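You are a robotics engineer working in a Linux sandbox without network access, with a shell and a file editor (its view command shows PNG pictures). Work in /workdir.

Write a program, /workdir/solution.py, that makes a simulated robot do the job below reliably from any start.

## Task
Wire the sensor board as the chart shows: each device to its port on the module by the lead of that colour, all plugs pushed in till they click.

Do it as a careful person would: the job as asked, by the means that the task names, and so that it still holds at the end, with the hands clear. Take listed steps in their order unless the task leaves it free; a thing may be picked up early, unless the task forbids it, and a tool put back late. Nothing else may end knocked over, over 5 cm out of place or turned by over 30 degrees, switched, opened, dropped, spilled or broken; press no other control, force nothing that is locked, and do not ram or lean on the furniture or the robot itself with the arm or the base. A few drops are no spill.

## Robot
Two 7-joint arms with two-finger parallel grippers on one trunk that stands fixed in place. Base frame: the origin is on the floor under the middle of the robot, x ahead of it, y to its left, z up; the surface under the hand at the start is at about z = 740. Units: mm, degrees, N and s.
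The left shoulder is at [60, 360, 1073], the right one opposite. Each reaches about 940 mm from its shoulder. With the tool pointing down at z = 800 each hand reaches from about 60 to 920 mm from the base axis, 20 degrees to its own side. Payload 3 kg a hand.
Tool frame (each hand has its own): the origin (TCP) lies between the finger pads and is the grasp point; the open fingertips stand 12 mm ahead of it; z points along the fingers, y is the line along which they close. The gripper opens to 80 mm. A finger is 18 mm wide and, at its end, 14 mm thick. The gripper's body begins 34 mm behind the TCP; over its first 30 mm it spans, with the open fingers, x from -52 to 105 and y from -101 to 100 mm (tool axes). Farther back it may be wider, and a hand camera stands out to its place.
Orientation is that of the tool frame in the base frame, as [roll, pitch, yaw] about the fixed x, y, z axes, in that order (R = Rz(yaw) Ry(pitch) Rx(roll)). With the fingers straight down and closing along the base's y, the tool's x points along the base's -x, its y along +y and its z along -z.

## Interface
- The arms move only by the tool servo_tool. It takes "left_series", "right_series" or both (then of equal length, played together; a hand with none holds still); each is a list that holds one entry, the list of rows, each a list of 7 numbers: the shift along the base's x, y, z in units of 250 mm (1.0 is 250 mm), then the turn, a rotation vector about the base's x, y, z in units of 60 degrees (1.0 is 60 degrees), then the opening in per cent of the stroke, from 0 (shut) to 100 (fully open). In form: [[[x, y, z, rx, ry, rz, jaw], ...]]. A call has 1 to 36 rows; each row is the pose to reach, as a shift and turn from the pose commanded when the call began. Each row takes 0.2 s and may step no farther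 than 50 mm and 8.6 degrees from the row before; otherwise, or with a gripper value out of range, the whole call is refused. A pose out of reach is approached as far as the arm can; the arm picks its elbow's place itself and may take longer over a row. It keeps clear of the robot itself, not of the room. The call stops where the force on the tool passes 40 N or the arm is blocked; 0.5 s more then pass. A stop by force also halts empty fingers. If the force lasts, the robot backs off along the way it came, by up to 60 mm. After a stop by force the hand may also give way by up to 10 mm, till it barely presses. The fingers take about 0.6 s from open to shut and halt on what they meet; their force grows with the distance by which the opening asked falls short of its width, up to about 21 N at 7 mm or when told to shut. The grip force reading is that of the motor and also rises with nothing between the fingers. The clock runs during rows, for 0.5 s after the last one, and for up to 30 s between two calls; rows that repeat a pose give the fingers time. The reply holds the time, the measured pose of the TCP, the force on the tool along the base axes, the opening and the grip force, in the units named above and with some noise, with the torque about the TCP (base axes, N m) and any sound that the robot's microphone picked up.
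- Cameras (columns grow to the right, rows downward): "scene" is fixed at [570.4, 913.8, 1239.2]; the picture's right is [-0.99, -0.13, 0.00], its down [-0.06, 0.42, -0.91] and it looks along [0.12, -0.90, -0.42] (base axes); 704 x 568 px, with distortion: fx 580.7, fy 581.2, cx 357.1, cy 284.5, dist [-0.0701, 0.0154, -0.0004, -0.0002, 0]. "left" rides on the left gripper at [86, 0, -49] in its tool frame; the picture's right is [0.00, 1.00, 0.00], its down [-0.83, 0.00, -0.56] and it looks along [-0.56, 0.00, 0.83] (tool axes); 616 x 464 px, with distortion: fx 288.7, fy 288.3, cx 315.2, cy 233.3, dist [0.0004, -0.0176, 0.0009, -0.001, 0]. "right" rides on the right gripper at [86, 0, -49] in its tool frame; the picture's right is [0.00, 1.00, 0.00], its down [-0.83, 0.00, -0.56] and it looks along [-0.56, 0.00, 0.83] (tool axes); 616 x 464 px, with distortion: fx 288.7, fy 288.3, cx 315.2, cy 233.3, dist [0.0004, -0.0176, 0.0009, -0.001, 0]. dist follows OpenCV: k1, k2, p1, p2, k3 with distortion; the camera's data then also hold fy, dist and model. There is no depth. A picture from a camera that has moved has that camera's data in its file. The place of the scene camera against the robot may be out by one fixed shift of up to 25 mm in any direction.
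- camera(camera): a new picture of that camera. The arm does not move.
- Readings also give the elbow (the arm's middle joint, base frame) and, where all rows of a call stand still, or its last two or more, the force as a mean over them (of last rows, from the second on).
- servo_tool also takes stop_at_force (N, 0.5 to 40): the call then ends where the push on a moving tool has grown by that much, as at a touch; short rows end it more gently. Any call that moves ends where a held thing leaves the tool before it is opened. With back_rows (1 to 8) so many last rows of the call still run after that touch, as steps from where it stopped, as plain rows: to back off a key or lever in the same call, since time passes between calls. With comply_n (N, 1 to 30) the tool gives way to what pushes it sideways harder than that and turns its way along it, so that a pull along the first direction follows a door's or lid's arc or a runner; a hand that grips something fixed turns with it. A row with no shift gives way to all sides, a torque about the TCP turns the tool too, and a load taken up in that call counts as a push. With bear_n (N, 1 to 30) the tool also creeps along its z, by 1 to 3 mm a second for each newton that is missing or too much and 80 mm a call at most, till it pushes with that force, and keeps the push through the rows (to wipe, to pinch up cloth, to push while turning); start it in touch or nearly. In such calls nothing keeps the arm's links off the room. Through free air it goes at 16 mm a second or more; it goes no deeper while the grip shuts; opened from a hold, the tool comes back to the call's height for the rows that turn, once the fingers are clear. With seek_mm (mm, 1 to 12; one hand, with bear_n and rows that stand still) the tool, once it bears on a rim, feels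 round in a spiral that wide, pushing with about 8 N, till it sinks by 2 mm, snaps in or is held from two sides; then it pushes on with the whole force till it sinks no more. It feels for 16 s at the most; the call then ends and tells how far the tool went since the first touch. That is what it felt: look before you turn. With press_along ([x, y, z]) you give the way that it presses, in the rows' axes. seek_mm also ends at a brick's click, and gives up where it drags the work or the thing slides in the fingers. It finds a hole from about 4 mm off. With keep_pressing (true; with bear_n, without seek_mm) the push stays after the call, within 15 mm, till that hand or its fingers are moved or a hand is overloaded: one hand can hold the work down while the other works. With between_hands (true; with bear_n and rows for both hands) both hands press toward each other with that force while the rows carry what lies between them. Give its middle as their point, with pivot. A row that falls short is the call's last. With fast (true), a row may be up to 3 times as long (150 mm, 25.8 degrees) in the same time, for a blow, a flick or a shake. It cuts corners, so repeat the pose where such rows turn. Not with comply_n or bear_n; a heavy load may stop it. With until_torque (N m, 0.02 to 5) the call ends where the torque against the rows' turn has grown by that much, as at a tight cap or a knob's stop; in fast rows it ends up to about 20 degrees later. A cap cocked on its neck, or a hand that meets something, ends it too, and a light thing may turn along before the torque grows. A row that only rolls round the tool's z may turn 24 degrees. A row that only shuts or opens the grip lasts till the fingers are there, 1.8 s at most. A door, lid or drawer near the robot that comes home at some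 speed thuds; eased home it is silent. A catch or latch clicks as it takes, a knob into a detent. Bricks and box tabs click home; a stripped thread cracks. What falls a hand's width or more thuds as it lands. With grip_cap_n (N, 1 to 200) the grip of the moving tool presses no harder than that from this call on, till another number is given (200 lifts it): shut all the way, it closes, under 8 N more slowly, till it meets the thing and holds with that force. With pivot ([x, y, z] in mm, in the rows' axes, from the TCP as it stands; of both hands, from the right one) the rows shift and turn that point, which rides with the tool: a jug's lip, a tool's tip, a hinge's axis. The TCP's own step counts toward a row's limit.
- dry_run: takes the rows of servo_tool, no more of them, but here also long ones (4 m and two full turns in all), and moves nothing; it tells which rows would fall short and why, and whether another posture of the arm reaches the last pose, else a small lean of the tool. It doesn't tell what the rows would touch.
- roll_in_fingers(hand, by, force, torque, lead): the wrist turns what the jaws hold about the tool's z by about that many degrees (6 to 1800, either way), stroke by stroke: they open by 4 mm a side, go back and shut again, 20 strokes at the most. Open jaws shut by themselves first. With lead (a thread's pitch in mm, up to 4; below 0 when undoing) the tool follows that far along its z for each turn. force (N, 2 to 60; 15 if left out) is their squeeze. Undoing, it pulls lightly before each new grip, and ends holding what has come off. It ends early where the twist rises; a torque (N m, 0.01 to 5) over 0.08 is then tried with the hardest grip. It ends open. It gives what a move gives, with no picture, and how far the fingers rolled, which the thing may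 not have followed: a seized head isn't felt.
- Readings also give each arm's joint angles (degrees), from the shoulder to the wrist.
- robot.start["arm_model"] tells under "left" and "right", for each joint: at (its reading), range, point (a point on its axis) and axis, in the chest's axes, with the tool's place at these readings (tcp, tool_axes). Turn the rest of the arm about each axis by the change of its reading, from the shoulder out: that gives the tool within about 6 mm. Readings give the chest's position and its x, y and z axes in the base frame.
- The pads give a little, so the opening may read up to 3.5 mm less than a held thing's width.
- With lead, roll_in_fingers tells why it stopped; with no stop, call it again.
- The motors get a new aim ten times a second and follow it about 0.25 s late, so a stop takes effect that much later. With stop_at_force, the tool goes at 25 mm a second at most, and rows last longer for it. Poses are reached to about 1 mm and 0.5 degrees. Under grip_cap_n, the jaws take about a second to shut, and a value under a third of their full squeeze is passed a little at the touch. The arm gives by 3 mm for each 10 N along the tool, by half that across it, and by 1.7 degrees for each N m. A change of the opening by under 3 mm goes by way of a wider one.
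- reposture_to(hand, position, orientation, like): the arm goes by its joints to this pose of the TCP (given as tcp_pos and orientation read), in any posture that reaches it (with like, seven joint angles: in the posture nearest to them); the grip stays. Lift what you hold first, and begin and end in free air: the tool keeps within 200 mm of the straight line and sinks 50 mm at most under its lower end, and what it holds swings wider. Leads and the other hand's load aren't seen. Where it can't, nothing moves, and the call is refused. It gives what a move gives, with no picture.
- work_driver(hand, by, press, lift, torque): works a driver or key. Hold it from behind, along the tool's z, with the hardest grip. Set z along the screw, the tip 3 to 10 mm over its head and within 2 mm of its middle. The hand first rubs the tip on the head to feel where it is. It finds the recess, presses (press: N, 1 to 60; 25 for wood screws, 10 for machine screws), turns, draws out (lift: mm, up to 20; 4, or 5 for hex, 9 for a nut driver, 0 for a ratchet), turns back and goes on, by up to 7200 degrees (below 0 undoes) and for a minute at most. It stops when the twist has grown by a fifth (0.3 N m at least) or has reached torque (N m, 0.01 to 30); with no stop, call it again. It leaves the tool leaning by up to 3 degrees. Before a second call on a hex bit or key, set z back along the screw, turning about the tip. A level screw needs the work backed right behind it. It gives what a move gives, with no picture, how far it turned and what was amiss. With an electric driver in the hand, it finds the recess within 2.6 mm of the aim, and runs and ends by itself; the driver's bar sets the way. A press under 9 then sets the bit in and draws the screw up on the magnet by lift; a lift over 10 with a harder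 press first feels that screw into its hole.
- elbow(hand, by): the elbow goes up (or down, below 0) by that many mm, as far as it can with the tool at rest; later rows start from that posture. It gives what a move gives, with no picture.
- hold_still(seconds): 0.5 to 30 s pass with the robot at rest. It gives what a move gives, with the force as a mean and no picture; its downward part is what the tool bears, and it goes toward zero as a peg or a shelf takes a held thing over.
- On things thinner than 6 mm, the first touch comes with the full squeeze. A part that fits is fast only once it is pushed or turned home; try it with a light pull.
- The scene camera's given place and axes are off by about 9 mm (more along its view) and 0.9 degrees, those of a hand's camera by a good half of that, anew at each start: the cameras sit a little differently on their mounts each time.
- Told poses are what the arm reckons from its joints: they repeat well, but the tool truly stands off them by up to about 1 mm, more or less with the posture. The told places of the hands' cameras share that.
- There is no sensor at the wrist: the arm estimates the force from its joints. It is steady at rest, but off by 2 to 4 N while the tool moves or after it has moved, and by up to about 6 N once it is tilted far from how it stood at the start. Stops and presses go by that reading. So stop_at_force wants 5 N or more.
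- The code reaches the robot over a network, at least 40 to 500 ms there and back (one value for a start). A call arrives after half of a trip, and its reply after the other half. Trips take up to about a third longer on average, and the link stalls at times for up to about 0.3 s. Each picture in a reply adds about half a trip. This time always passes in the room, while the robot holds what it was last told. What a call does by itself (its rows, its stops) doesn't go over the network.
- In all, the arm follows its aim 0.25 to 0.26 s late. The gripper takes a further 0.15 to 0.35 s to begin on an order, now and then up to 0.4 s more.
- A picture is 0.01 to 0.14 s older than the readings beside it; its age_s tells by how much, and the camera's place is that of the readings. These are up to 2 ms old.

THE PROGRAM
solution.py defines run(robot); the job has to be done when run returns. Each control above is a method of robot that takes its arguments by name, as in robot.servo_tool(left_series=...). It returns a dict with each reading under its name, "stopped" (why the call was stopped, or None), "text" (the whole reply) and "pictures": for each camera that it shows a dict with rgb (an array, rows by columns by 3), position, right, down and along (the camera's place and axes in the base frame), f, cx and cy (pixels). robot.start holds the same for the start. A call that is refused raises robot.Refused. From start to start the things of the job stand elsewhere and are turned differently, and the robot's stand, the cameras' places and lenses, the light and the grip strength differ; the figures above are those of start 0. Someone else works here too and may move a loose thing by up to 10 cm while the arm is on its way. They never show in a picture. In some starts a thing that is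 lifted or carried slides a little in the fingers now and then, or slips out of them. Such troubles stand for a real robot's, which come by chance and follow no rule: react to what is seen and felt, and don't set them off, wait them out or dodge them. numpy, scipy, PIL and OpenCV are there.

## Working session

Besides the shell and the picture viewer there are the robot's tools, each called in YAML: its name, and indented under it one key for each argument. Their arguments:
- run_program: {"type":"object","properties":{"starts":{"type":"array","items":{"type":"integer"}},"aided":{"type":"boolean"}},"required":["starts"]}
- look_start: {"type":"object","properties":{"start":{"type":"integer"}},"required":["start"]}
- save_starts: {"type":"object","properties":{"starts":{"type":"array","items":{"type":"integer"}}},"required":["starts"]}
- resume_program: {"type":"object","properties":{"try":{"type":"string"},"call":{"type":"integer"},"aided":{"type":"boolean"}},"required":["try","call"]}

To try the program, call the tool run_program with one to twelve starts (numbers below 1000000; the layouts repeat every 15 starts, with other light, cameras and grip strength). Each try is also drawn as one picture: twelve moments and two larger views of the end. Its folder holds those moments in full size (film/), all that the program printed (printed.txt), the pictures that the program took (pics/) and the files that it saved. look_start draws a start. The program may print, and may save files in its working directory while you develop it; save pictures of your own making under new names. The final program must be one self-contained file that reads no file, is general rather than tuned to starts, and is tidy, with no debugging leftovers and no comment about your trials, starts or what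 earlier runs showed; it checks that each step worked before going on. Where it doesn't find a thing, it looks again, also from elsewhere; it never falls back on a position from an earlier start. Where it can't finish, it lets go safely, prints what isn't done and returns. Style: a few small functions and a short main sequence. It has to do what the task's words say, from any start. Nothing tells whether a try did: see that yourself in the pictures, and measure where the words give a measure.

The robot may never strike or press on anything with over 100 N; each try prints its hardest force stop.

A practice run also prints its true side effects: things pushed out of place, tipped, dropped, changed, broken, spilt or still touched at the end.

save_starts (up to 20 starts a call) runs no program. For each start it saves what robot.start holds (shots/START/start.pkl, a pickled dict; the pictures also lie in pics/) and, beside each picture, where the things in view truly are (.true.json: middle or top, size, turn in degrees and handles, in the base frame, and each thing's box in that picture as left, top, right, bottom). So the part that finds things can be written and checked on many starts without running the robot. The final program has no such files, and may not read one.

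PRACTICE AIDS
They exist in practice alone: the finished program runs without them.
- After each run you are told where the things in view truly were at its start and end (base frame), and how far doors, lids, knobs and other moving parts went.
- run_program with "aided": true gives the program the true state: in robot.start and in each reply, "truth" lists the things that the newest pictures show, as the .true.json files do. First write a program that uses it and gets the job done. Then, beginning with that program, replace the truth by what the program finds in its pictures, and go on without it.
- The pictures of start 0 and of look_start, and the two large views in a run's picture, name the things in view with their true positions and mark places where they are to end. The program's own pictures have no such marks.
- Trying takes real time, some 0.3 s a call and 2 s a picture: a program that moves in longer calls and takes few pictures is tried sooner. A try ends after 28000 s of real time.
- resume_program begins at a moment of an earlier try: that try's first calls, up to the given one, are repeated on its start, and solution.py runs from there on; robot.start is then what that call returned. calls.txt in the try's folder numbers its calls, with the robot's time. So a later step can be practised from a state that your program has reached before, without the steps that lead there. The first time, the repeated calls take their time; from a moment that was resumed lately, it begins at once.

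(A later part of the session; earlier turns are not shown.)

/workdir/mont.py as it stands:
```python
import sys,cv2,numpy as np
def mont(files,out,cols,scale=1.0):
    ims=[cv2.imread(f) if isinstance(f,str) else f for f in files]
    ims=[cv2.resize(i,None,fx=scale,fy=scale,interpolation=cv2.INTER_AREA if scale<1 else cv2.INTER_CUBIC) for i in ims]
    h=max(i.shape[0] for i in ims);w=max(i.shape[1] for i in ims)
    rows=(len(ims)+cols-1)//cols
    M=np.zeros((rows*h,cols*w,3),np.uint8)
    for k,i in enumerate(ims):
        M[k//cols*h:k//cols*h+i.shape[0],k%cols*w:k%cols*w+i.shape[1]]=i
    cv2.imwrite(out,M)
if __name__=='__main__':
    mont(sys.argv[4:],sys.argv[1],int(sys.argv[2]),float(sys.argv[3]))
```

View /workdir/v/b.png

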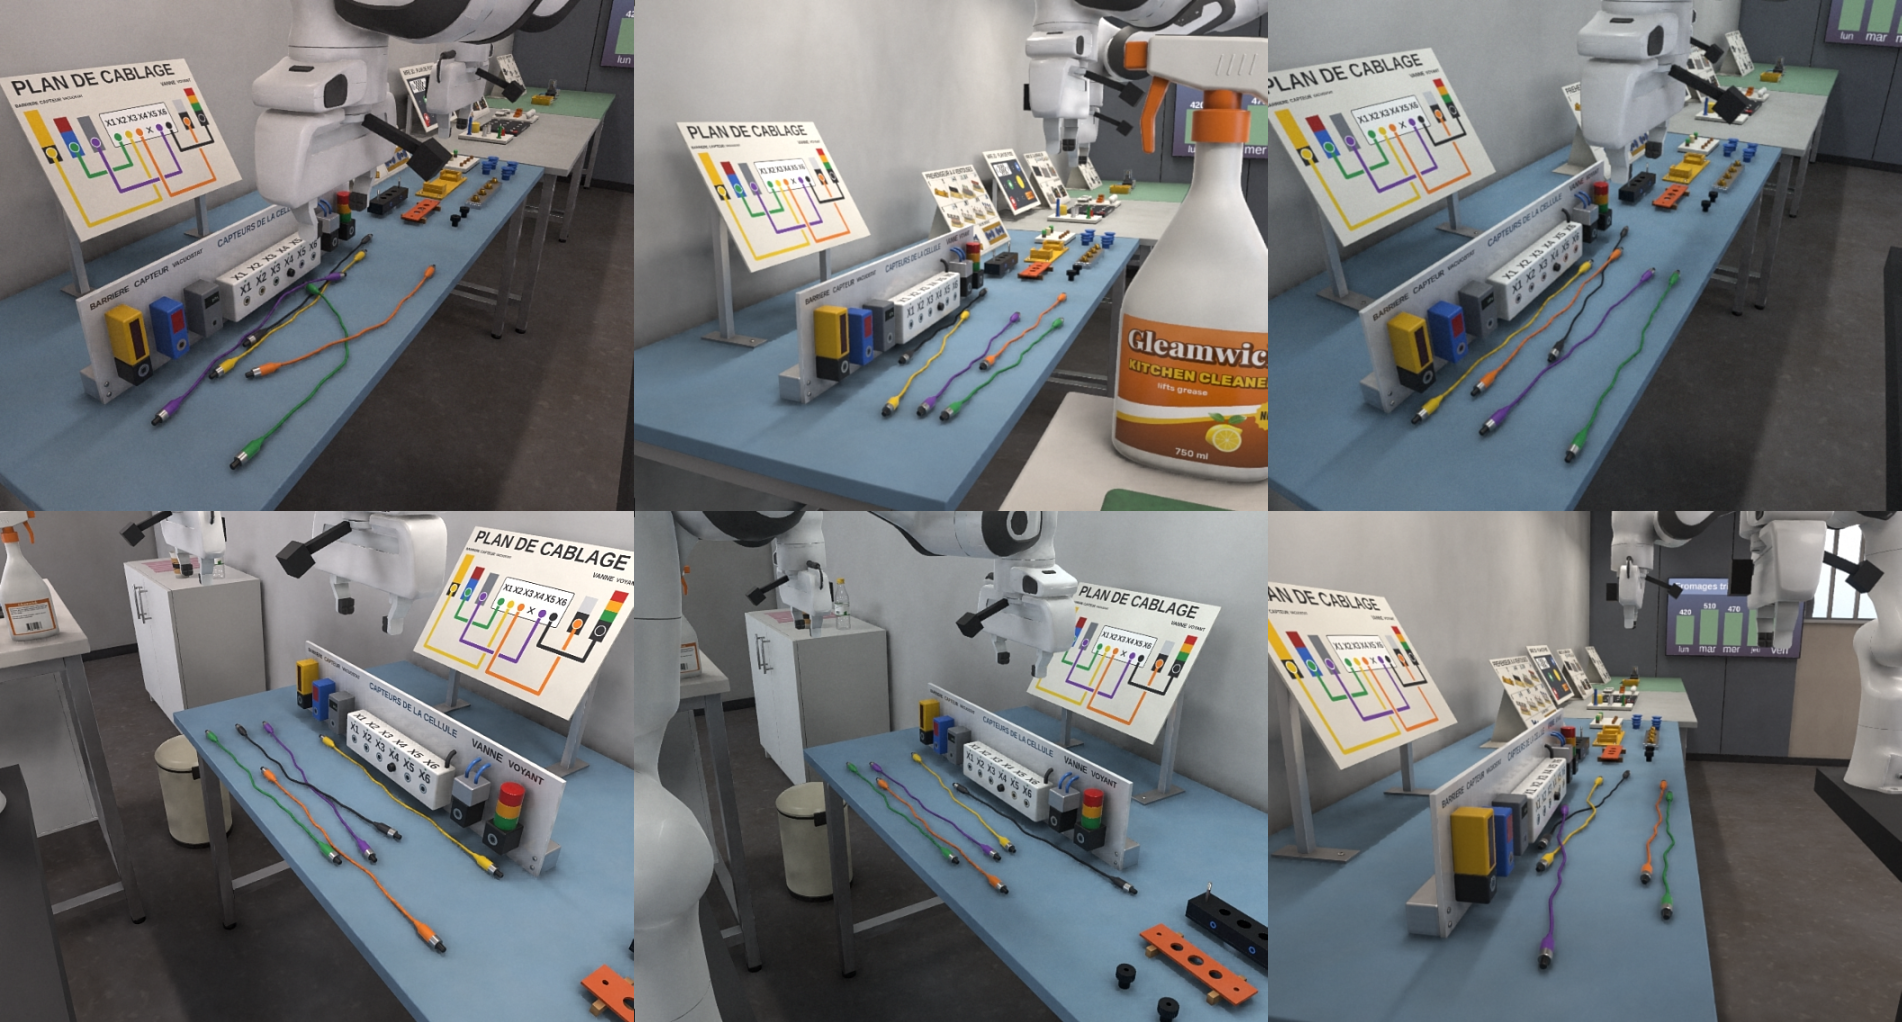

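View /workdir/v/a.png

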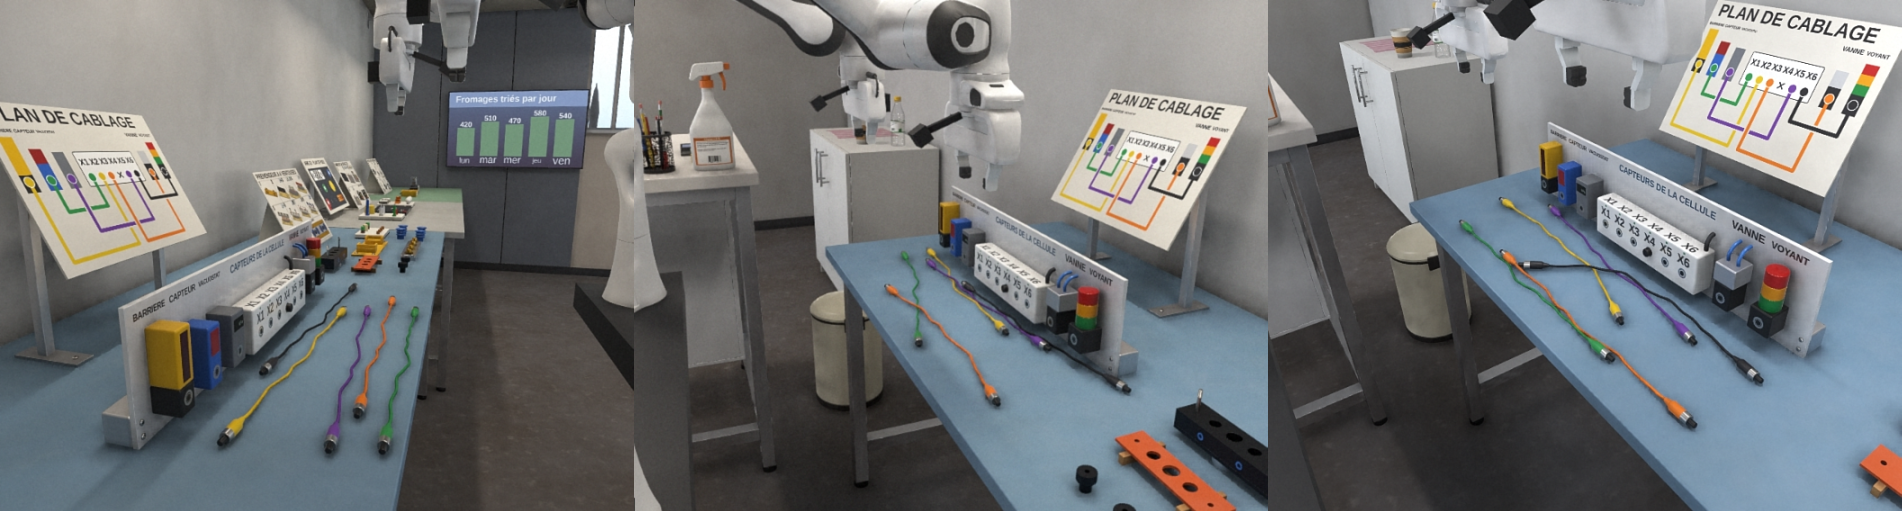

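View /workdir/v/c.png

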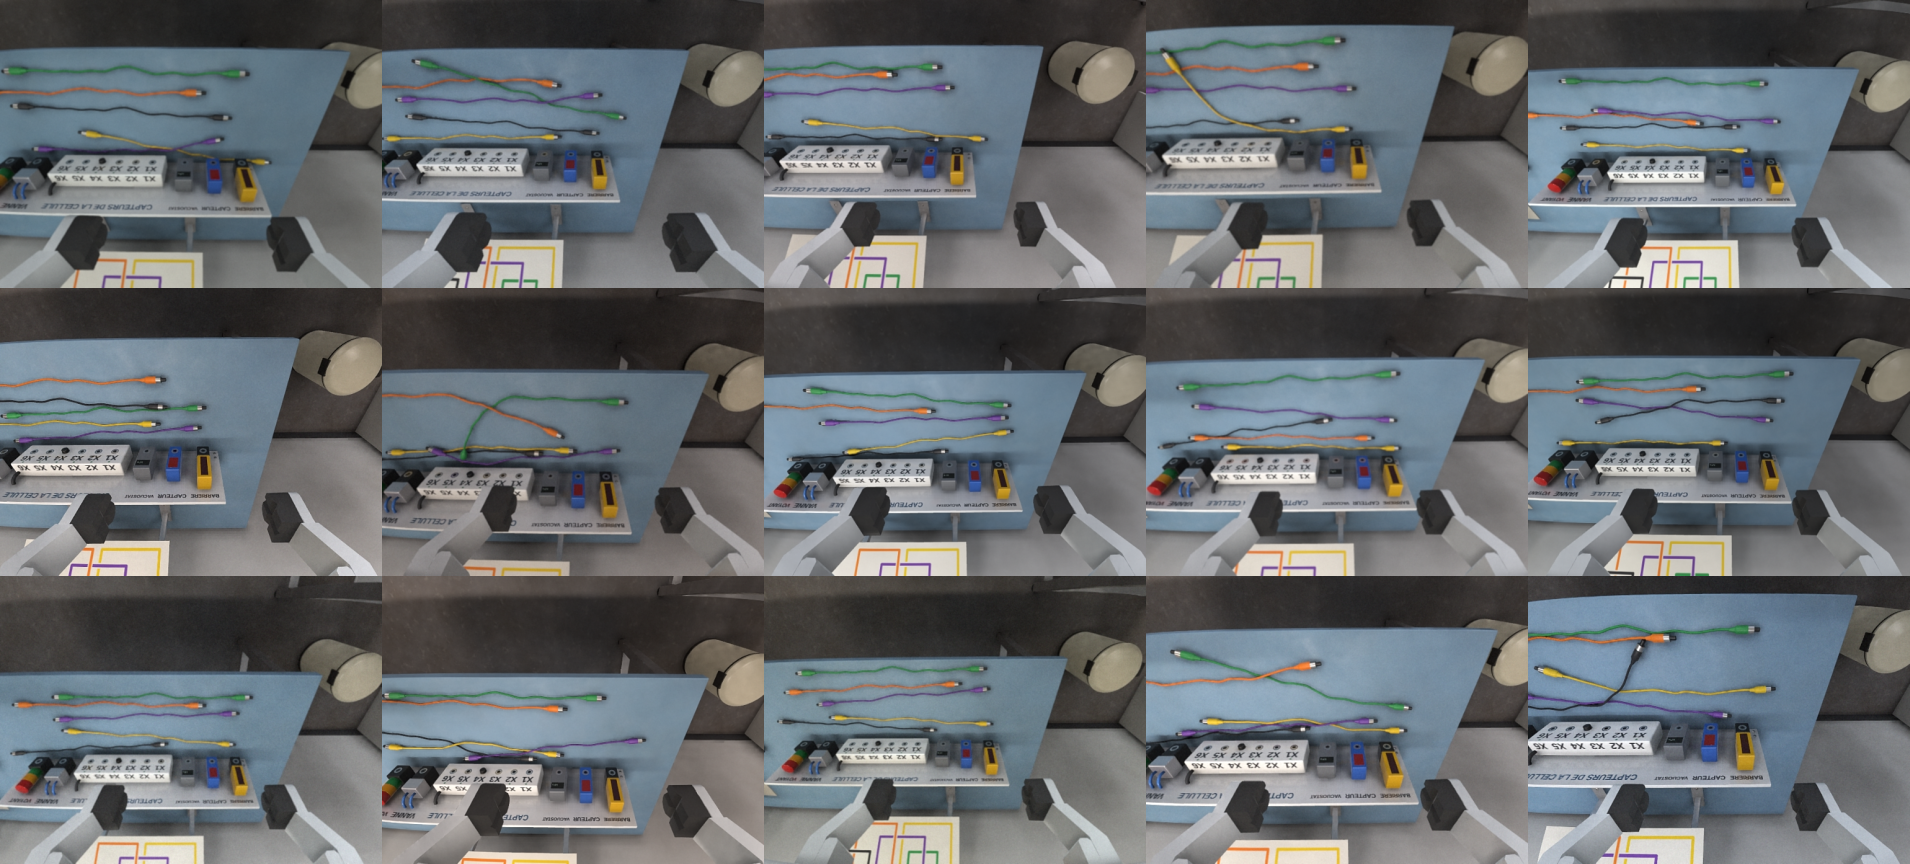

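```bash
cd /workdir; python3 - <<'E'
import json,pickle,numpy as np,cv2
from scipy.spatial.transform import Rotation as Ro
np.set_printoptions(precision=2,suppress=True,linewidth=200)
for s in range(15):
    st=pickle.load(open(f'shots/{s}/start.pkl','rb'))
    for h in ['left','right']:
        R=Ro.from_euler('xyz',st[h+'_orientation'],degrees=True).as_matrix()
        p=st['pictures'][h]
        print(s,h,R.T@(p['position']-st[h+'_tcp_pos']),R.T@p['right'],R.T@p['along'],p['f'],p['cx'],p['cy'],p['dist'],p['rgb'].shape,st[h+'_joint angles'])
from mont import mont
def crop(s,x0,y0,w,h): return cv2.imread(f'shots/{s}/pics/000_scene.png')[y0:y0+h,x0:x0+w]
mont([crop(11,380,0,320,240),crop(6,240,0,320,240),crop(7,380,0,320,240),crop(5,120,0,320,240),crop(12,380,0,320,240),crop(13,150,0,320,240)],'v/a.png',3,2)
E
```

```text
0 left [ 85.5   -0.45 -48.3 ] [0. 1. 0.] [-0.56  0.    0.83] 288.7 315.2 233.3 [ 0.   -0.02  0.   -0.    0.  ] (464, 616, 3) [6.2, -8.7, 5.7, 124.4, 0.9, 64.3, 11.3]
0 right [ 85.9   -0.55 -48.2 ] [0. 1. 0.] [-0.56  0.    0.83] 288.7 315.2 233.3 [ 0.   -0.02  0.   -0.    0.  ] (464, 616, 3) [13.6, 3.5, 4.7, 100.5, -0.3, 76.0, 18.4]
1 left [ 86.6   0.5 -48.5] [-0.  1. -0.] [-0.56  0.    0.83] 288.7 315.2 233.3 [ 0.   -0.02  0.   -0.    0.  ] (464, 616, 3) [-0.3, -13.1, 4.6, 122.1, 1.1, 70.9, 3.9]
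1 right [ 86.2    0.05 -48.1 ] [-0.  1. -0.] [-0.56  0.    0.83] 288.7 315.2 233.3 [ 0.   -0.02  0.   -0.    0.  ] (464, 616, 3) [17.9, 13.8, 3.7, 98.6, -1.0, 67.6, 22.0]
2 left [ 85.4   0.6 -48.5] [-0.  1.  0.] [-0.56 -0.    0.83] 288.7 315.2 233.3 [ 0.   -0.02  0.   -0.    0.  ] (464, 616, 3) [-5.5, -9.7, 3.7, 119.9, 0.7, 69.9, -2.1]
2 right [ 85.3   -0.05 -48.  ] [-0.  1.  0.] [-0.56 -0.    0.83] 288.7 315.2 233.3 [ 0.   -0.02  0.   -0.    0.  ] (464, 616, 3) [11.4, 4.7, 5.0, 109.1, -0.5, 66.2, 16.6]
3 left [ 86.8  -0.1 -48.3] [ 0.  1. -0.] [-0.56  0.    0.83] 288.7 315.2 233.3 [ 0.   -0.02  0.   -0.    0.  ] (464, 616, 3) [2.9, -3.7, 0.4, 115.8, 0.0, 67.9, 3.2]
3 right [ 86.3   0.1 -48.3] [ 0.  1. -0.] [-0.56  0.    0.83] 288.7 315.2 233.3 [ 0.   -0.02  0.   -0.    0.  ] (464, 616, 3) [10.1, 14.1, 4.8, 101.3, -1.3, 64.6, 15.3]
4 left [ 85.    0.2 -48.3] [-0.  1.  0.] [-0.56 -0.    0.83] 288.7 315.2 233.3 [ 0.   -0.02  0.   -0.    0.  ] (464, 616, 3) [6.5, -15.8, 8.3, 122.7, 2.4, 73.0, 13.7]
4 right [ 85.4  -0.2 -48.1] [-0.  1.  0.] [-0.56 -0.    0.83] 288.7 315.2 233.3 [ 0.   -0.02  0.   -0.    0.  ] (464, 616, 3) [16.9, 7.6, 5.6, 110.5, -0.8, 61.9, 22.8]
5 left [ 86.7   -0.05 -48.3 ] [0. 1. 0.] [-0.56  0.    0.83] 288.7 315.2 233.3 [ 0.   -0.02  0.   -0.    0.  ] (464, 616, 3) [-1.5, -10.3, 2.3, 126.3, 0.4, 63.9, 0.6]
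5 right [ 87.12   0.24 -47.25] [0. 1. 0.] [-0.56 -0.    0.83] 288.7 315.2 233.3 [ 0.   -0.02  0.   -0.    0.  ] (464, 616, 3) [18.5, -8.4, 5.6, 125.8, 0.6, 62.6, 23.6]
6 left [ 86.6  -0.1 -48.4] [ 0.  1. -0.] [-0.56  0.    0.83] 288.7 315.2 233.3 [ 0.   -0.02  0.   -0.    0.  ] (464, 616, 3) [2.8, -17.7, 3.9, 140.0, 1.4, 57.6, 5.8]
6 right [ 86.2   0.1 -48.3] [ 0.  1. -0.] [-0.56  0.    0.83] 288.7 315.2 233.3 [ 0.   -0.02  0.   -0.    0.  ] (464, 616, 3) [18.4, -5.1, 5.1, 126.0, 0.5, 59.1, 23.2]
7 left [ 86.7   0.5 -48.1] [-0.  1.  0.] [-0.56 -0.    0.83] 288.7 315.2 233.3 [ 0.   -0.02  0.   -0.    0.  ] (464, 616, 3) [4.8, -24.0, 7.5, 135.7, 3.3, 68.1, 10.4]
7 right [ 85.1   0.4 -46. ] [-0.  1.  0.] [-0.56 -0.    0.83] 288.7 315.2 233.3 [ 0.   -0.02  0.   -0.    0.  ] (464, 616, 3) [13.6, -6.6, 5.6, 125.5, 0.8, 61.0, 18.8]
8 left [ 86.82   0.25 -48.15] [ 0.  1. -0.] [-0.56  0.    0.83] 288.7 315.2 233.3 [ 0.   -0.02  0.   -0.    0.  ] (464, 616, 3) [7.8, -14.6, 5.2, 130.0, 1.4, 64.4, 12.2]
8 right [ 86.18   0.12 -48.25] [ 0.  1. -0.] [-0.56  0.    0.83] 288.7 315.2 233.3 [ 0.   -0.02  0.   -0.    0.  ] (464, 616, 3) [9.2, 10.2, 4.7, 101.7, -1.0, 68.3, 14.2]
9 left [ 84.88  -0.22 -48.05] [-0.  1. -0.] [-0.56  0.    0.83] 288.7 315.2 233.3 [ 0.   -0.02  0.   -0.    0.  ] (464, 616, 3) [7.3, -16.4, 5.2, 129.1, 1.6, 67.3, 11.7]
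9 right [ 85.9  -0.3 -47.8] [-0.  1. -0.] [-0.56  0.    0.83] 288.7 315.2 233.3 [ 0.   -0.02  0.   -0.    0.  ] (464, 616, 3) [20.2, 3.5, 4.3, 105.6, -0.3, 70.9, 24.6]
10 left [ 86.8   -0.37 -48.1 ] [0. 1. 0.] [-0.56  0.    0.83] 288.7 315.2 233.3 [ 0.   -0.02  0.   -0.    0.  ] (464, 616, 3) [5.9, -26.6, 8.6, 138.7, 4.1, 67.7, 12.0]
10 right [ 86.6   0.6 -48. ] [0. 1. 0.] [-0.56 -0.    0.83] 288.7 315.2 233.3 [ 0.   -0.02  0.   -0.    0.  ] (464, 616, 3) [13.3, 10.4, 4.3, 99.1, -0.9, 70.5, 17.9]
11 left [ 86.88   0.15 -48.35] [0. 1. 0.] [-0.56 -0.    0.83] 288.7 315.2 233.3 [ 0.   -0.02  0.   -0.    0.  ] (464, 616, 3) [4.4, -25.4, 5.5, 144.3, 2.7, 61.2, 8.2]
11 right [ 86.3    0.05 -48.3 ] [0. 1. 0.] [-0.56  0.    0.83] 288.7 315.2 233.3 [ 0.   -0.02  0.   -0.    0.  ] (464, 616, 3) [6.0, 8.6, 5.1, 103.0, -0.8, 68.5, 11.3]
12 left [ 84.1    0.15 -45.2 ] [ 0.  1. -0.] [-0.56  0.    0.83] 288.7 315.2 233.3 [ 0.   -0.02  0.   -0.    0.  ] (464, 616, 3) [3.5, -24.2, 5.4, 130.2, 2.3, 73.9, 7.8]
12 right [ 86.2    0.15 -48.3 ] [ 0.  1. -0.] [-0.56  0.    0.83] 288.7 315.2 233.3 [ 0.   -0.02  0.   -0.    0.  ] (464, 616, 3) [20.3, 4.1, 4.3, 101.4, -0.3, 74.5, 24.7]
13 left [ 85.62  -0.8  -48.15] [-0.  1. -0.] [-0.56  0.    0.83] 288.7 315.2 233.3 [ 0.   -0.02  0.   -0.    0.  ] (464, 616, 3) [5.3, -8.2, 5.3, 128.3, 0.8, 59.9, 10.1]
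13 right [ 86.2  -0.5 -48.1] [-0.  1. -0.] [-0.56  0.    0.83] 288.7 315.2 233.3 [ 0.   -0.02  0.   -0.    0.  ] (464, 616, 3) [16.2, 10.4, 6.1, 107.4, -1.2, 62.2, 22.8]
14 left [ 86.6   0.6 -48.3] [-0.  1.  0.] [-0.56 -0.    0.83] 288.7 315.2 233.3 [ 0.   -0.02  0.   -0.    0.  ] (464, 616, 3) [3.2, 0.5, 0.0, 118.3, 0.0, 61.1, 3.1]
14 right [ 86.3   0.3 -48.3] [-0.  1. -0.] [-0.56  0.    0.83] 288.7 315.2 233.3 [ 0.   -0.02  0.   -0.    0.  ] (464, 616, 3) [13.9, -13.3, 7.9, 119.4, 1.9, 73.7, 21.1]
```

View /workdir/v/a.png

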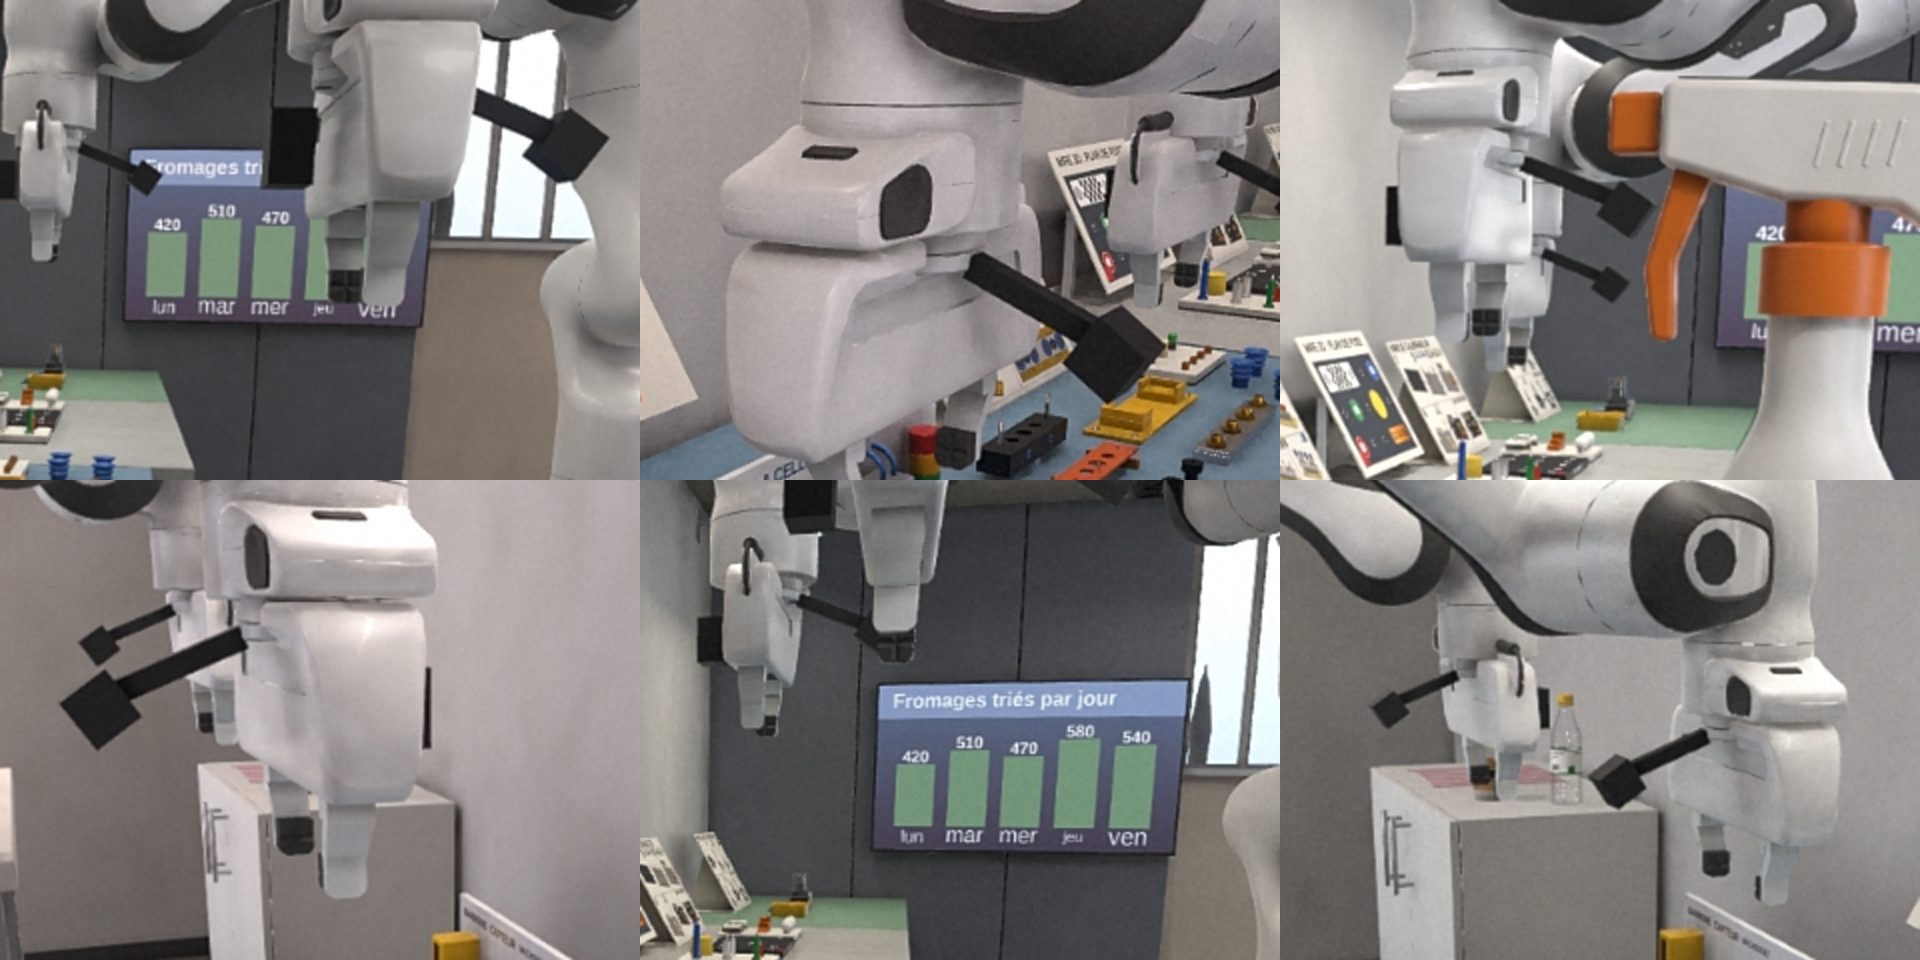

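```bash
cd /workdir; mkdir -p dev; cat > dev/base.py <<'E'
import numpy as np, cv2, pickle
from scipy.spatial.transform import Rotation as Ro
np.set_printoptions(precision=2,suppress=True,linewidth=200)
def rot(yaw=0,tilt=0):
    # yaw 0: camera on robot's side; tilt>0: fingers point ahead (away from the camera)
    return (Ro.from_euler('z',yaw,degrees=True)*Ro.from_euler('y',-tilt,degrees=True)).as_matrix()@np.diag([-1.,1,-1])
class Arm:
    def __init__(s,robot,h):
        s.r=robot;s.h=h;s.upd(robot.start);s.jaw=100
    def upd(s,r):
        s.last=r
        s.p=np.array(r[s.h+'_tcp_pos']);s.R=Ro.from_euler('xyz',r[s.h+'_orientation'],degrees=True).as_matrix()
    def rows(s,p,R,jaw,step=40,ang=7.5):
        d=np.array(p)-s.p;rv=Ro.from_matrix(R@s.R.T).as_rotvec(degrees=True)
        n=max(1,int(np.ceil(max(np.linalg.norm(d)/step,np.linalg.norm(rv)/ang))))
        return [[*(d*k/n/250),*(rv*k/n/60),jaw] for k in range(1,n+1)]
    def go(s,p,R=None,jaw=None,step=40,**kw):
        if R is None:R=s.R
        if jaw is not None:s.jaw=jaw
        rows=s.rows(p,R,s.jaw,step)
        r=s.r.servo_tool(**{s.h+'_series':[[[float(v) for v in q] for q in rows]]},**kw);s.upd(r)
        print(s.h,'go',np.array(p),'->',s.p,'angerr %.2f'%np.degrees(Ro.from_matrix(R@s.R.T).magnitude()),r['stopped'],r['t'],list(r['pictures']),r[s.h+'_joint angles'],r[s.h+'_force'],r[s.h+'_finger_gap'])
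        return r
LOG=[]
def snap(robot,cam,tag=''):
    r=robot.camera(camera=cam);LOG.append((tag,cam,r));pickle.dump(LOG,open('log.pkl','wb'));return r
E
cat > dev/e1.py <<'E'
def run(robot):
    L=Arm(robot,'left');Rr=Arm(robot,'right')
    r=L.go([600,250,950],rot(0,0));print(r['text']);print(r.keys())
    r=snap(robot,'left');print(r['text']);print(r.keys())
    L.go([700,300,880],rot(0,20));snap(robot,'left')
    L.go([720,300,820],rot(0,25));snap(robot,'left')
    L.go([720,150,820],rot(0,25));snap(robot,'left')
    L.go([720,30,820],rot(0,25));snap(robot,'left')
    L.go([700,100,1000],rot(0,60));snap(robot,'left')
    L.go([560,330,850],rot(0,0));snap(robot,'left')
    L.go([560,330,790],rot(0,0));snap(robot,'left')
    L.go([560,330,790],rot(90,0));snap(robot,'left')
    L.go([560,330,850],rot(90,0),jaw=20);snap(robot,'left')
    L.go([560,330,850],rot(90,0),jaw=0);snap(robot,'left')
    Rr.go([720,-100,900],rot(0,25));snap(robot,'right')
    Rr.go([720,-100,820],rot(0,25));snap(robot,'right')
    Rr.go([560,-100,900],rot(0,0));L.go([560,250,900],rot(0,0))
    Rr.go([560,-50,900],rot(90,40));snap(robot,'right');snap(robot,'scene')
E
cat dev/base.py dev/e1.py > solution.py
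```

```text
(no output)
```

run_program:
  starts: [0]

```text
start 0: the program ran to its end; ended at 40 s after 31 calls; force stops 0; side effects: none; picture: runs/002_start0/film.png
truly, at the start (base frame, mm): yellow lead middle [762.0, 215.0, 743.0]; yellow plug middle [797.0, 444.0, 747.0], turned 158.0 degrees; yellow plug middle [708.0, -11.0, 747.0], turned 155.0 degrees; green lead middle [557.0, 108.0, 743.0]; green plug middle [560.0, 340.0, 747.0], turned 166.0 degrees; green plug middle [553.0, -124.0, 747.0], turned 165.0 degrees; purple lead middle [758.0, 74.0, 744.0]; purple plug middle [727.0, 304.0, 747.0], turned 13.0 degrees; purple plug middle [756.0, -158.0, 747.0], turned 179.0 degrees; orange lead middle [601.0, 20.0, 743.0]; orange plug middle [601.0, 252.0, 747.0], turned 155.0 degrees; orange plug middle [599.0, -213.0, 747.0], turned 167.0 degrees; black lead middle [647.0, 84.0, 743.0]; black plug middle [660.0, 316.0, 747.0], turned 164.0 degrees; black plug middle [633.0, -148.0, 747.0], turned 162.0 degrees
truly, at the end (base frame, mm): yellow lead middle [762.0, 215.0, 743.0]; yellow plug middle [797.0, 444.0, 747.0], turned 158.0 degrees; yellow plug middle [708.0, -11.0, 747.0], turned 155.0 degrees; green lead middle [557.0, 108.0, 743.0]; green plug middle [560.0, 340.0, 747.0], turned 166.0 degrees; purple lead middle [758.0, 74.0, 744.0]; purple plug middle [727.0, 304.0, 747.0], turned 13.0 degrees; purple plug middle [756.0, -158.0, 747.0], turned 179.0 degrees; orange lead middle [601.0, 20.0, 743.0]; orange plug middle [601.0, 252.0, 747.0], turned 155.0 degrees; orange plug middle [599.0, -213.0, 747.0], turned 167.0 degrees; black lead middle [647.0, 84.0, 743.0]; black plug middle [660.0, 316.0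, 747.0], turned 164.0 degrees; black plug middle [633.0, -148.0, 747.0], turned 162.0 degrees
_pos', 'left_orientation', 'left_force', 'left_ft_torque', 'left_finger_gap', 'left_gripper_force', 'left_joint angles', 'left_elbow', 'right_tcp_pos', 'right_orientation', 'right_force', 'right_ft_torque', 'right_finger_gap', 'right_gripper_force', 'right_joint angles', 'right_elbow', "left joints allow a turn about the tool's z of", 'chest position', 'chest axes', 'pictures'])
taken
dict_keys(['stopped', 'text', 'taken', 'pictures'])
left go [700 300 880] -> [700.3 300.6 879.6] angerr 0.14 None 3.8 [] [4.4, 25.8, 0.5, 121.3, -7.9, 13.0, 12.1] [0.7, -0.2, 1.5] 79.9
left go [720 300 820] -> [720.3 300.1 820.7] angerr 0.20 None 5.5 [] [7.7, 36.1, -3.6, 117.6, -9.6, 1.3, 14.9] [-0.7, -0.5, 0.7] 79.9
left go [720 150 820] -> [720.2 149.9 820.2] angerr 0.35 None 7.7 [] [30.0, 40.3, -13.0, 110.1, -7.1, 7.0, 28.9] [0.2, 0.7, 0.6] 79.9
left go [720  30 820] -> [720.1  30.3 818.9] angerr 0.14 None 9.6 [] [41.3, 46.9, -15.8, 97.6, -6.0, 15.4, 37.9] [0.8, 1.4, -0.7] 79.9
left go [ 700  100 1000] -> [ 699.3   99.4 1000.8] angerr 0.49 None 12.0 [] [81.5, 44.0, -64.2, 125.0, -5.6, -19.4, 50.3] [1.4, 0.5, 3.0] 79.9
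left go [560 330 850] -> [559.9 330.8 849.5] angerr 0.22 None 15.1 [] [9.2, 14.8, -5.5, 137.5, 2.9, 27.6, 1.3] [-0.8, -0.1, 0.2] 79.9
left go [560 330 790] -> [560.7 329.4 790.2] angerr 0.14 None 16.9 [] [8.4, 23.8, -4.2, 136.0, 4.5, 20.2, 0.3] [-0.7, -0.7, -1.1] 79.9
left go [560 330 790] -> [559.7 330.  789.9] angerr 0.25 None 20.6 [] [27.4, 25.8, -20.7, 135.2, 24.3, 22.2, 76.1] [-1.8, 1.2, 0.0] 79.9
left go [560 330 850] -> [559.9 330.1 849.9] angerr 0.44 None 22.9 [] [32.6, 16.9, -27.5, 136.7, 15.4, 29.4, 82.5] [0.7, 0.8, -0.5] 15.6
left go [560 330 850] -> [560.1 330.  850.1] angerr 0.37 None 24.9 [] [32.2, 16.7, -27.1, 137.1, 16.2, 28.6, 81.8] [-1.1, 2.2, -1.5] 0.0
right go [ 720 -100  900] -> [720.  -99.7 900. ] angerr 0.41 None 27.9 [] [24.0, 32.2, -2.9, 106.8, -23.4, 19.5, 42.4] [2.6, 0.3, -1.3] 79.9
right go [ 720 -100  820] -> [720.1 -99.7 820.2] angerr 0.43 None 30.2 [] [26.2, 41.7, -6.4, 104.8, -25.4, 11.2, 46.5] [2.7, -2.0, -1.5] 79.9
right go [ 560 -100  900] -> [ 559.5 -100.   900. ] angerr 0.54 None 32.5 [] [15.2, 16.7, 12.4, 124.7, -5.7, 38.7, 31.1] [2.4, -0.5, -0.8] 79.9
left go [560 250 900] -> [559.9 250.3 900.4] angerr 0.28 None 35.9 [] [26.4, 9.6, -13.8, 135.1, 3.9, 35.4, 9.9] [-1.4, -0.4, -0.8] 0.0
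right go [560 -50 900] -> [560.9 -50.2 900.6] angerr 0.26 None 39.3 [] [-36.5, 38.8, 63.5, 130.4, 12.8, 16.9, -85.1] [1.0, -0.4, 2.0] 79.9
```

```bash
cd /workdir; ls runs/002_start0 runs/002_start0/pics; head -30 runs/002_start0/printed.txt; head -5 runs/002_start0/calls.txt; ls runs/002_start0/pics/*left.png | head -6 | xargs python3 mont.py v/a.png 3 1.0;  ls runs/002_start0/pics/*.png | tail -9 | xargs python3 mont.py v/b.png 3 1.0
```

```text
runs/002_start0:
calls.txt
film
film.png
log.pkl
pics
printed.txt
solution.py

runs/002_start0/pics:
000_left.json
000_left.png
000_right.json
000_right.png
000_scene.json
000_scene.png
002_left.json
002_left.png
004_left.json
004_left.png
007_left.json
007_left.png
009_left.json
009_left.png
011_left.json
011_left.png
014_left.json
014_left.png
016_left.json
016_left.png
018_left.json
018_left.png
021_left.json
021_left.png
024_left.json
024_left.png
026_left.json
026_left.png
029_right.json
029_right.png
031_right.json
031_right.png
036_right.json
036_right.png
037_scene.json
037_scene.png
left go [600 250 950] -> [599.3 249.8 950.3] angerr 0.14 None 1.5 [] [6.0, 9.5, 5.6, 125.6, -1.3, 45.0, 12.3] [0.1, -0.7, -1.6] 79.9
t: 1.5
left_tcp_pos: [599.3, 249.8, 950.3]
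left_orientation: [180.0, -0.1, 179.9]
left_force: [0.1, -0.7, -1.6]
left_ft_torque: [0.1, 0.09, -0.02]
left_finger_gap: 79.9
left_gripper_force: 0.1
left_joint angles: [6.0, 9.5, 5.6, 125.6, -1.3, 45.0, 12.3]
left_elbow: [192.1, 338.0, 1371.0]
right_tcp_pos: [612.9, -178.8, 1163.8]
right_orientation: [-180.0, 0.0, 179.9]
right_force: [0.4, -0.1, 0.0]
right_ft_torque: [0.11, 0.33, 0.02]
right_finger_gap: 79.9
right_gripper_force: 0.1
right_joint angles: [13.6, 3.5, 4.7, 100.5, -0.3, 76.0, 18.4]
right_elbow: [157.1, -330.2, 1382.8]
left joints allow a turn about the tool's z of: [220.0, -110.0]
chest position: [-0.3, -0.2, 1072.9]
chest axes: [[1.0, 0.0, 0.0003], [0.0, 1.0, 0.0001], [-0.0003, -0.0001, 1.0]]
dict_keys(['stopped', 'text', 't', 'left_tcp_pos', 'left_orientation', 'left_force', 'left_ft_torque', 'left_finger_gap', 'left_gripper_force', 'left_joint angles', 'left_elbow', 'right_tcp_pos', 'right_orientation', 'right_force', 'right_ft_torque', 'right_finger_gap', 'right_gripper_force', 'right_joint angles', 'right_elbow', "left joints allow a turn about the tool's z of", 'chest position', 'chest axes', 'pictures'])
taken
dict_keys(['stopped', 'text', 'taken', 'pictures'])
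left go [700 300 880] -> [700.3 300.6 879.6] angerr 0.14 None 3.8 [] [4.4, 25.8, 0.5, 121.3, -7.9, 13.0, 12.1] [0.7, -0.2, 1.5] 79.9
left go [720 300 820] -> [720.3 300.1 820.7] angerr 0.20 None 5.5 [] [7.7, 36.1, -3.6, 117.6, -9.6, 1.3, 14.9] [-0.7, -0.5, 0.7] 79.9
left go [720 150 820] -> [720.2 149.9 820.2] angerr 0.35 None 7.7 [] [30.0, 40.3, -13.0, 110.1, -7.1, 7.0, 28.9] [0.2, 0.7, 0.6] 79.9
left go [720  30 820] -> [720.1  30.3 818.9] angerr 0.14 None 9.6 [] [41.3, 46.9, -15.8, 97.6, -6.0, 15.4, 37.9] [0.8, 1.4, -0.7] 79.9
left go [ 700  100 1000] -> [ 699.3   99.4 1000.8] angerr 0.49 None 12.0 [] [81.5, 44.0, -64.2, 125.0, -5.6, -19.4, 50.3] [1.4, 0.5, 3.0] 79.9
left go [560 330 850] -> [559.9 330.8 849.5] angerr 0.22 None 15.1 [] [9.2, 14.8, -5.5, 137.5, 2.9, 27.6, 1.3] [-0.8, -0.1, 0.2] 79.9
1 1.5 s servo_tool
2 1.8 s camera
3 3.8 s servo_tool
4 4.2 s camera
5 5.5 s servo_tool
```

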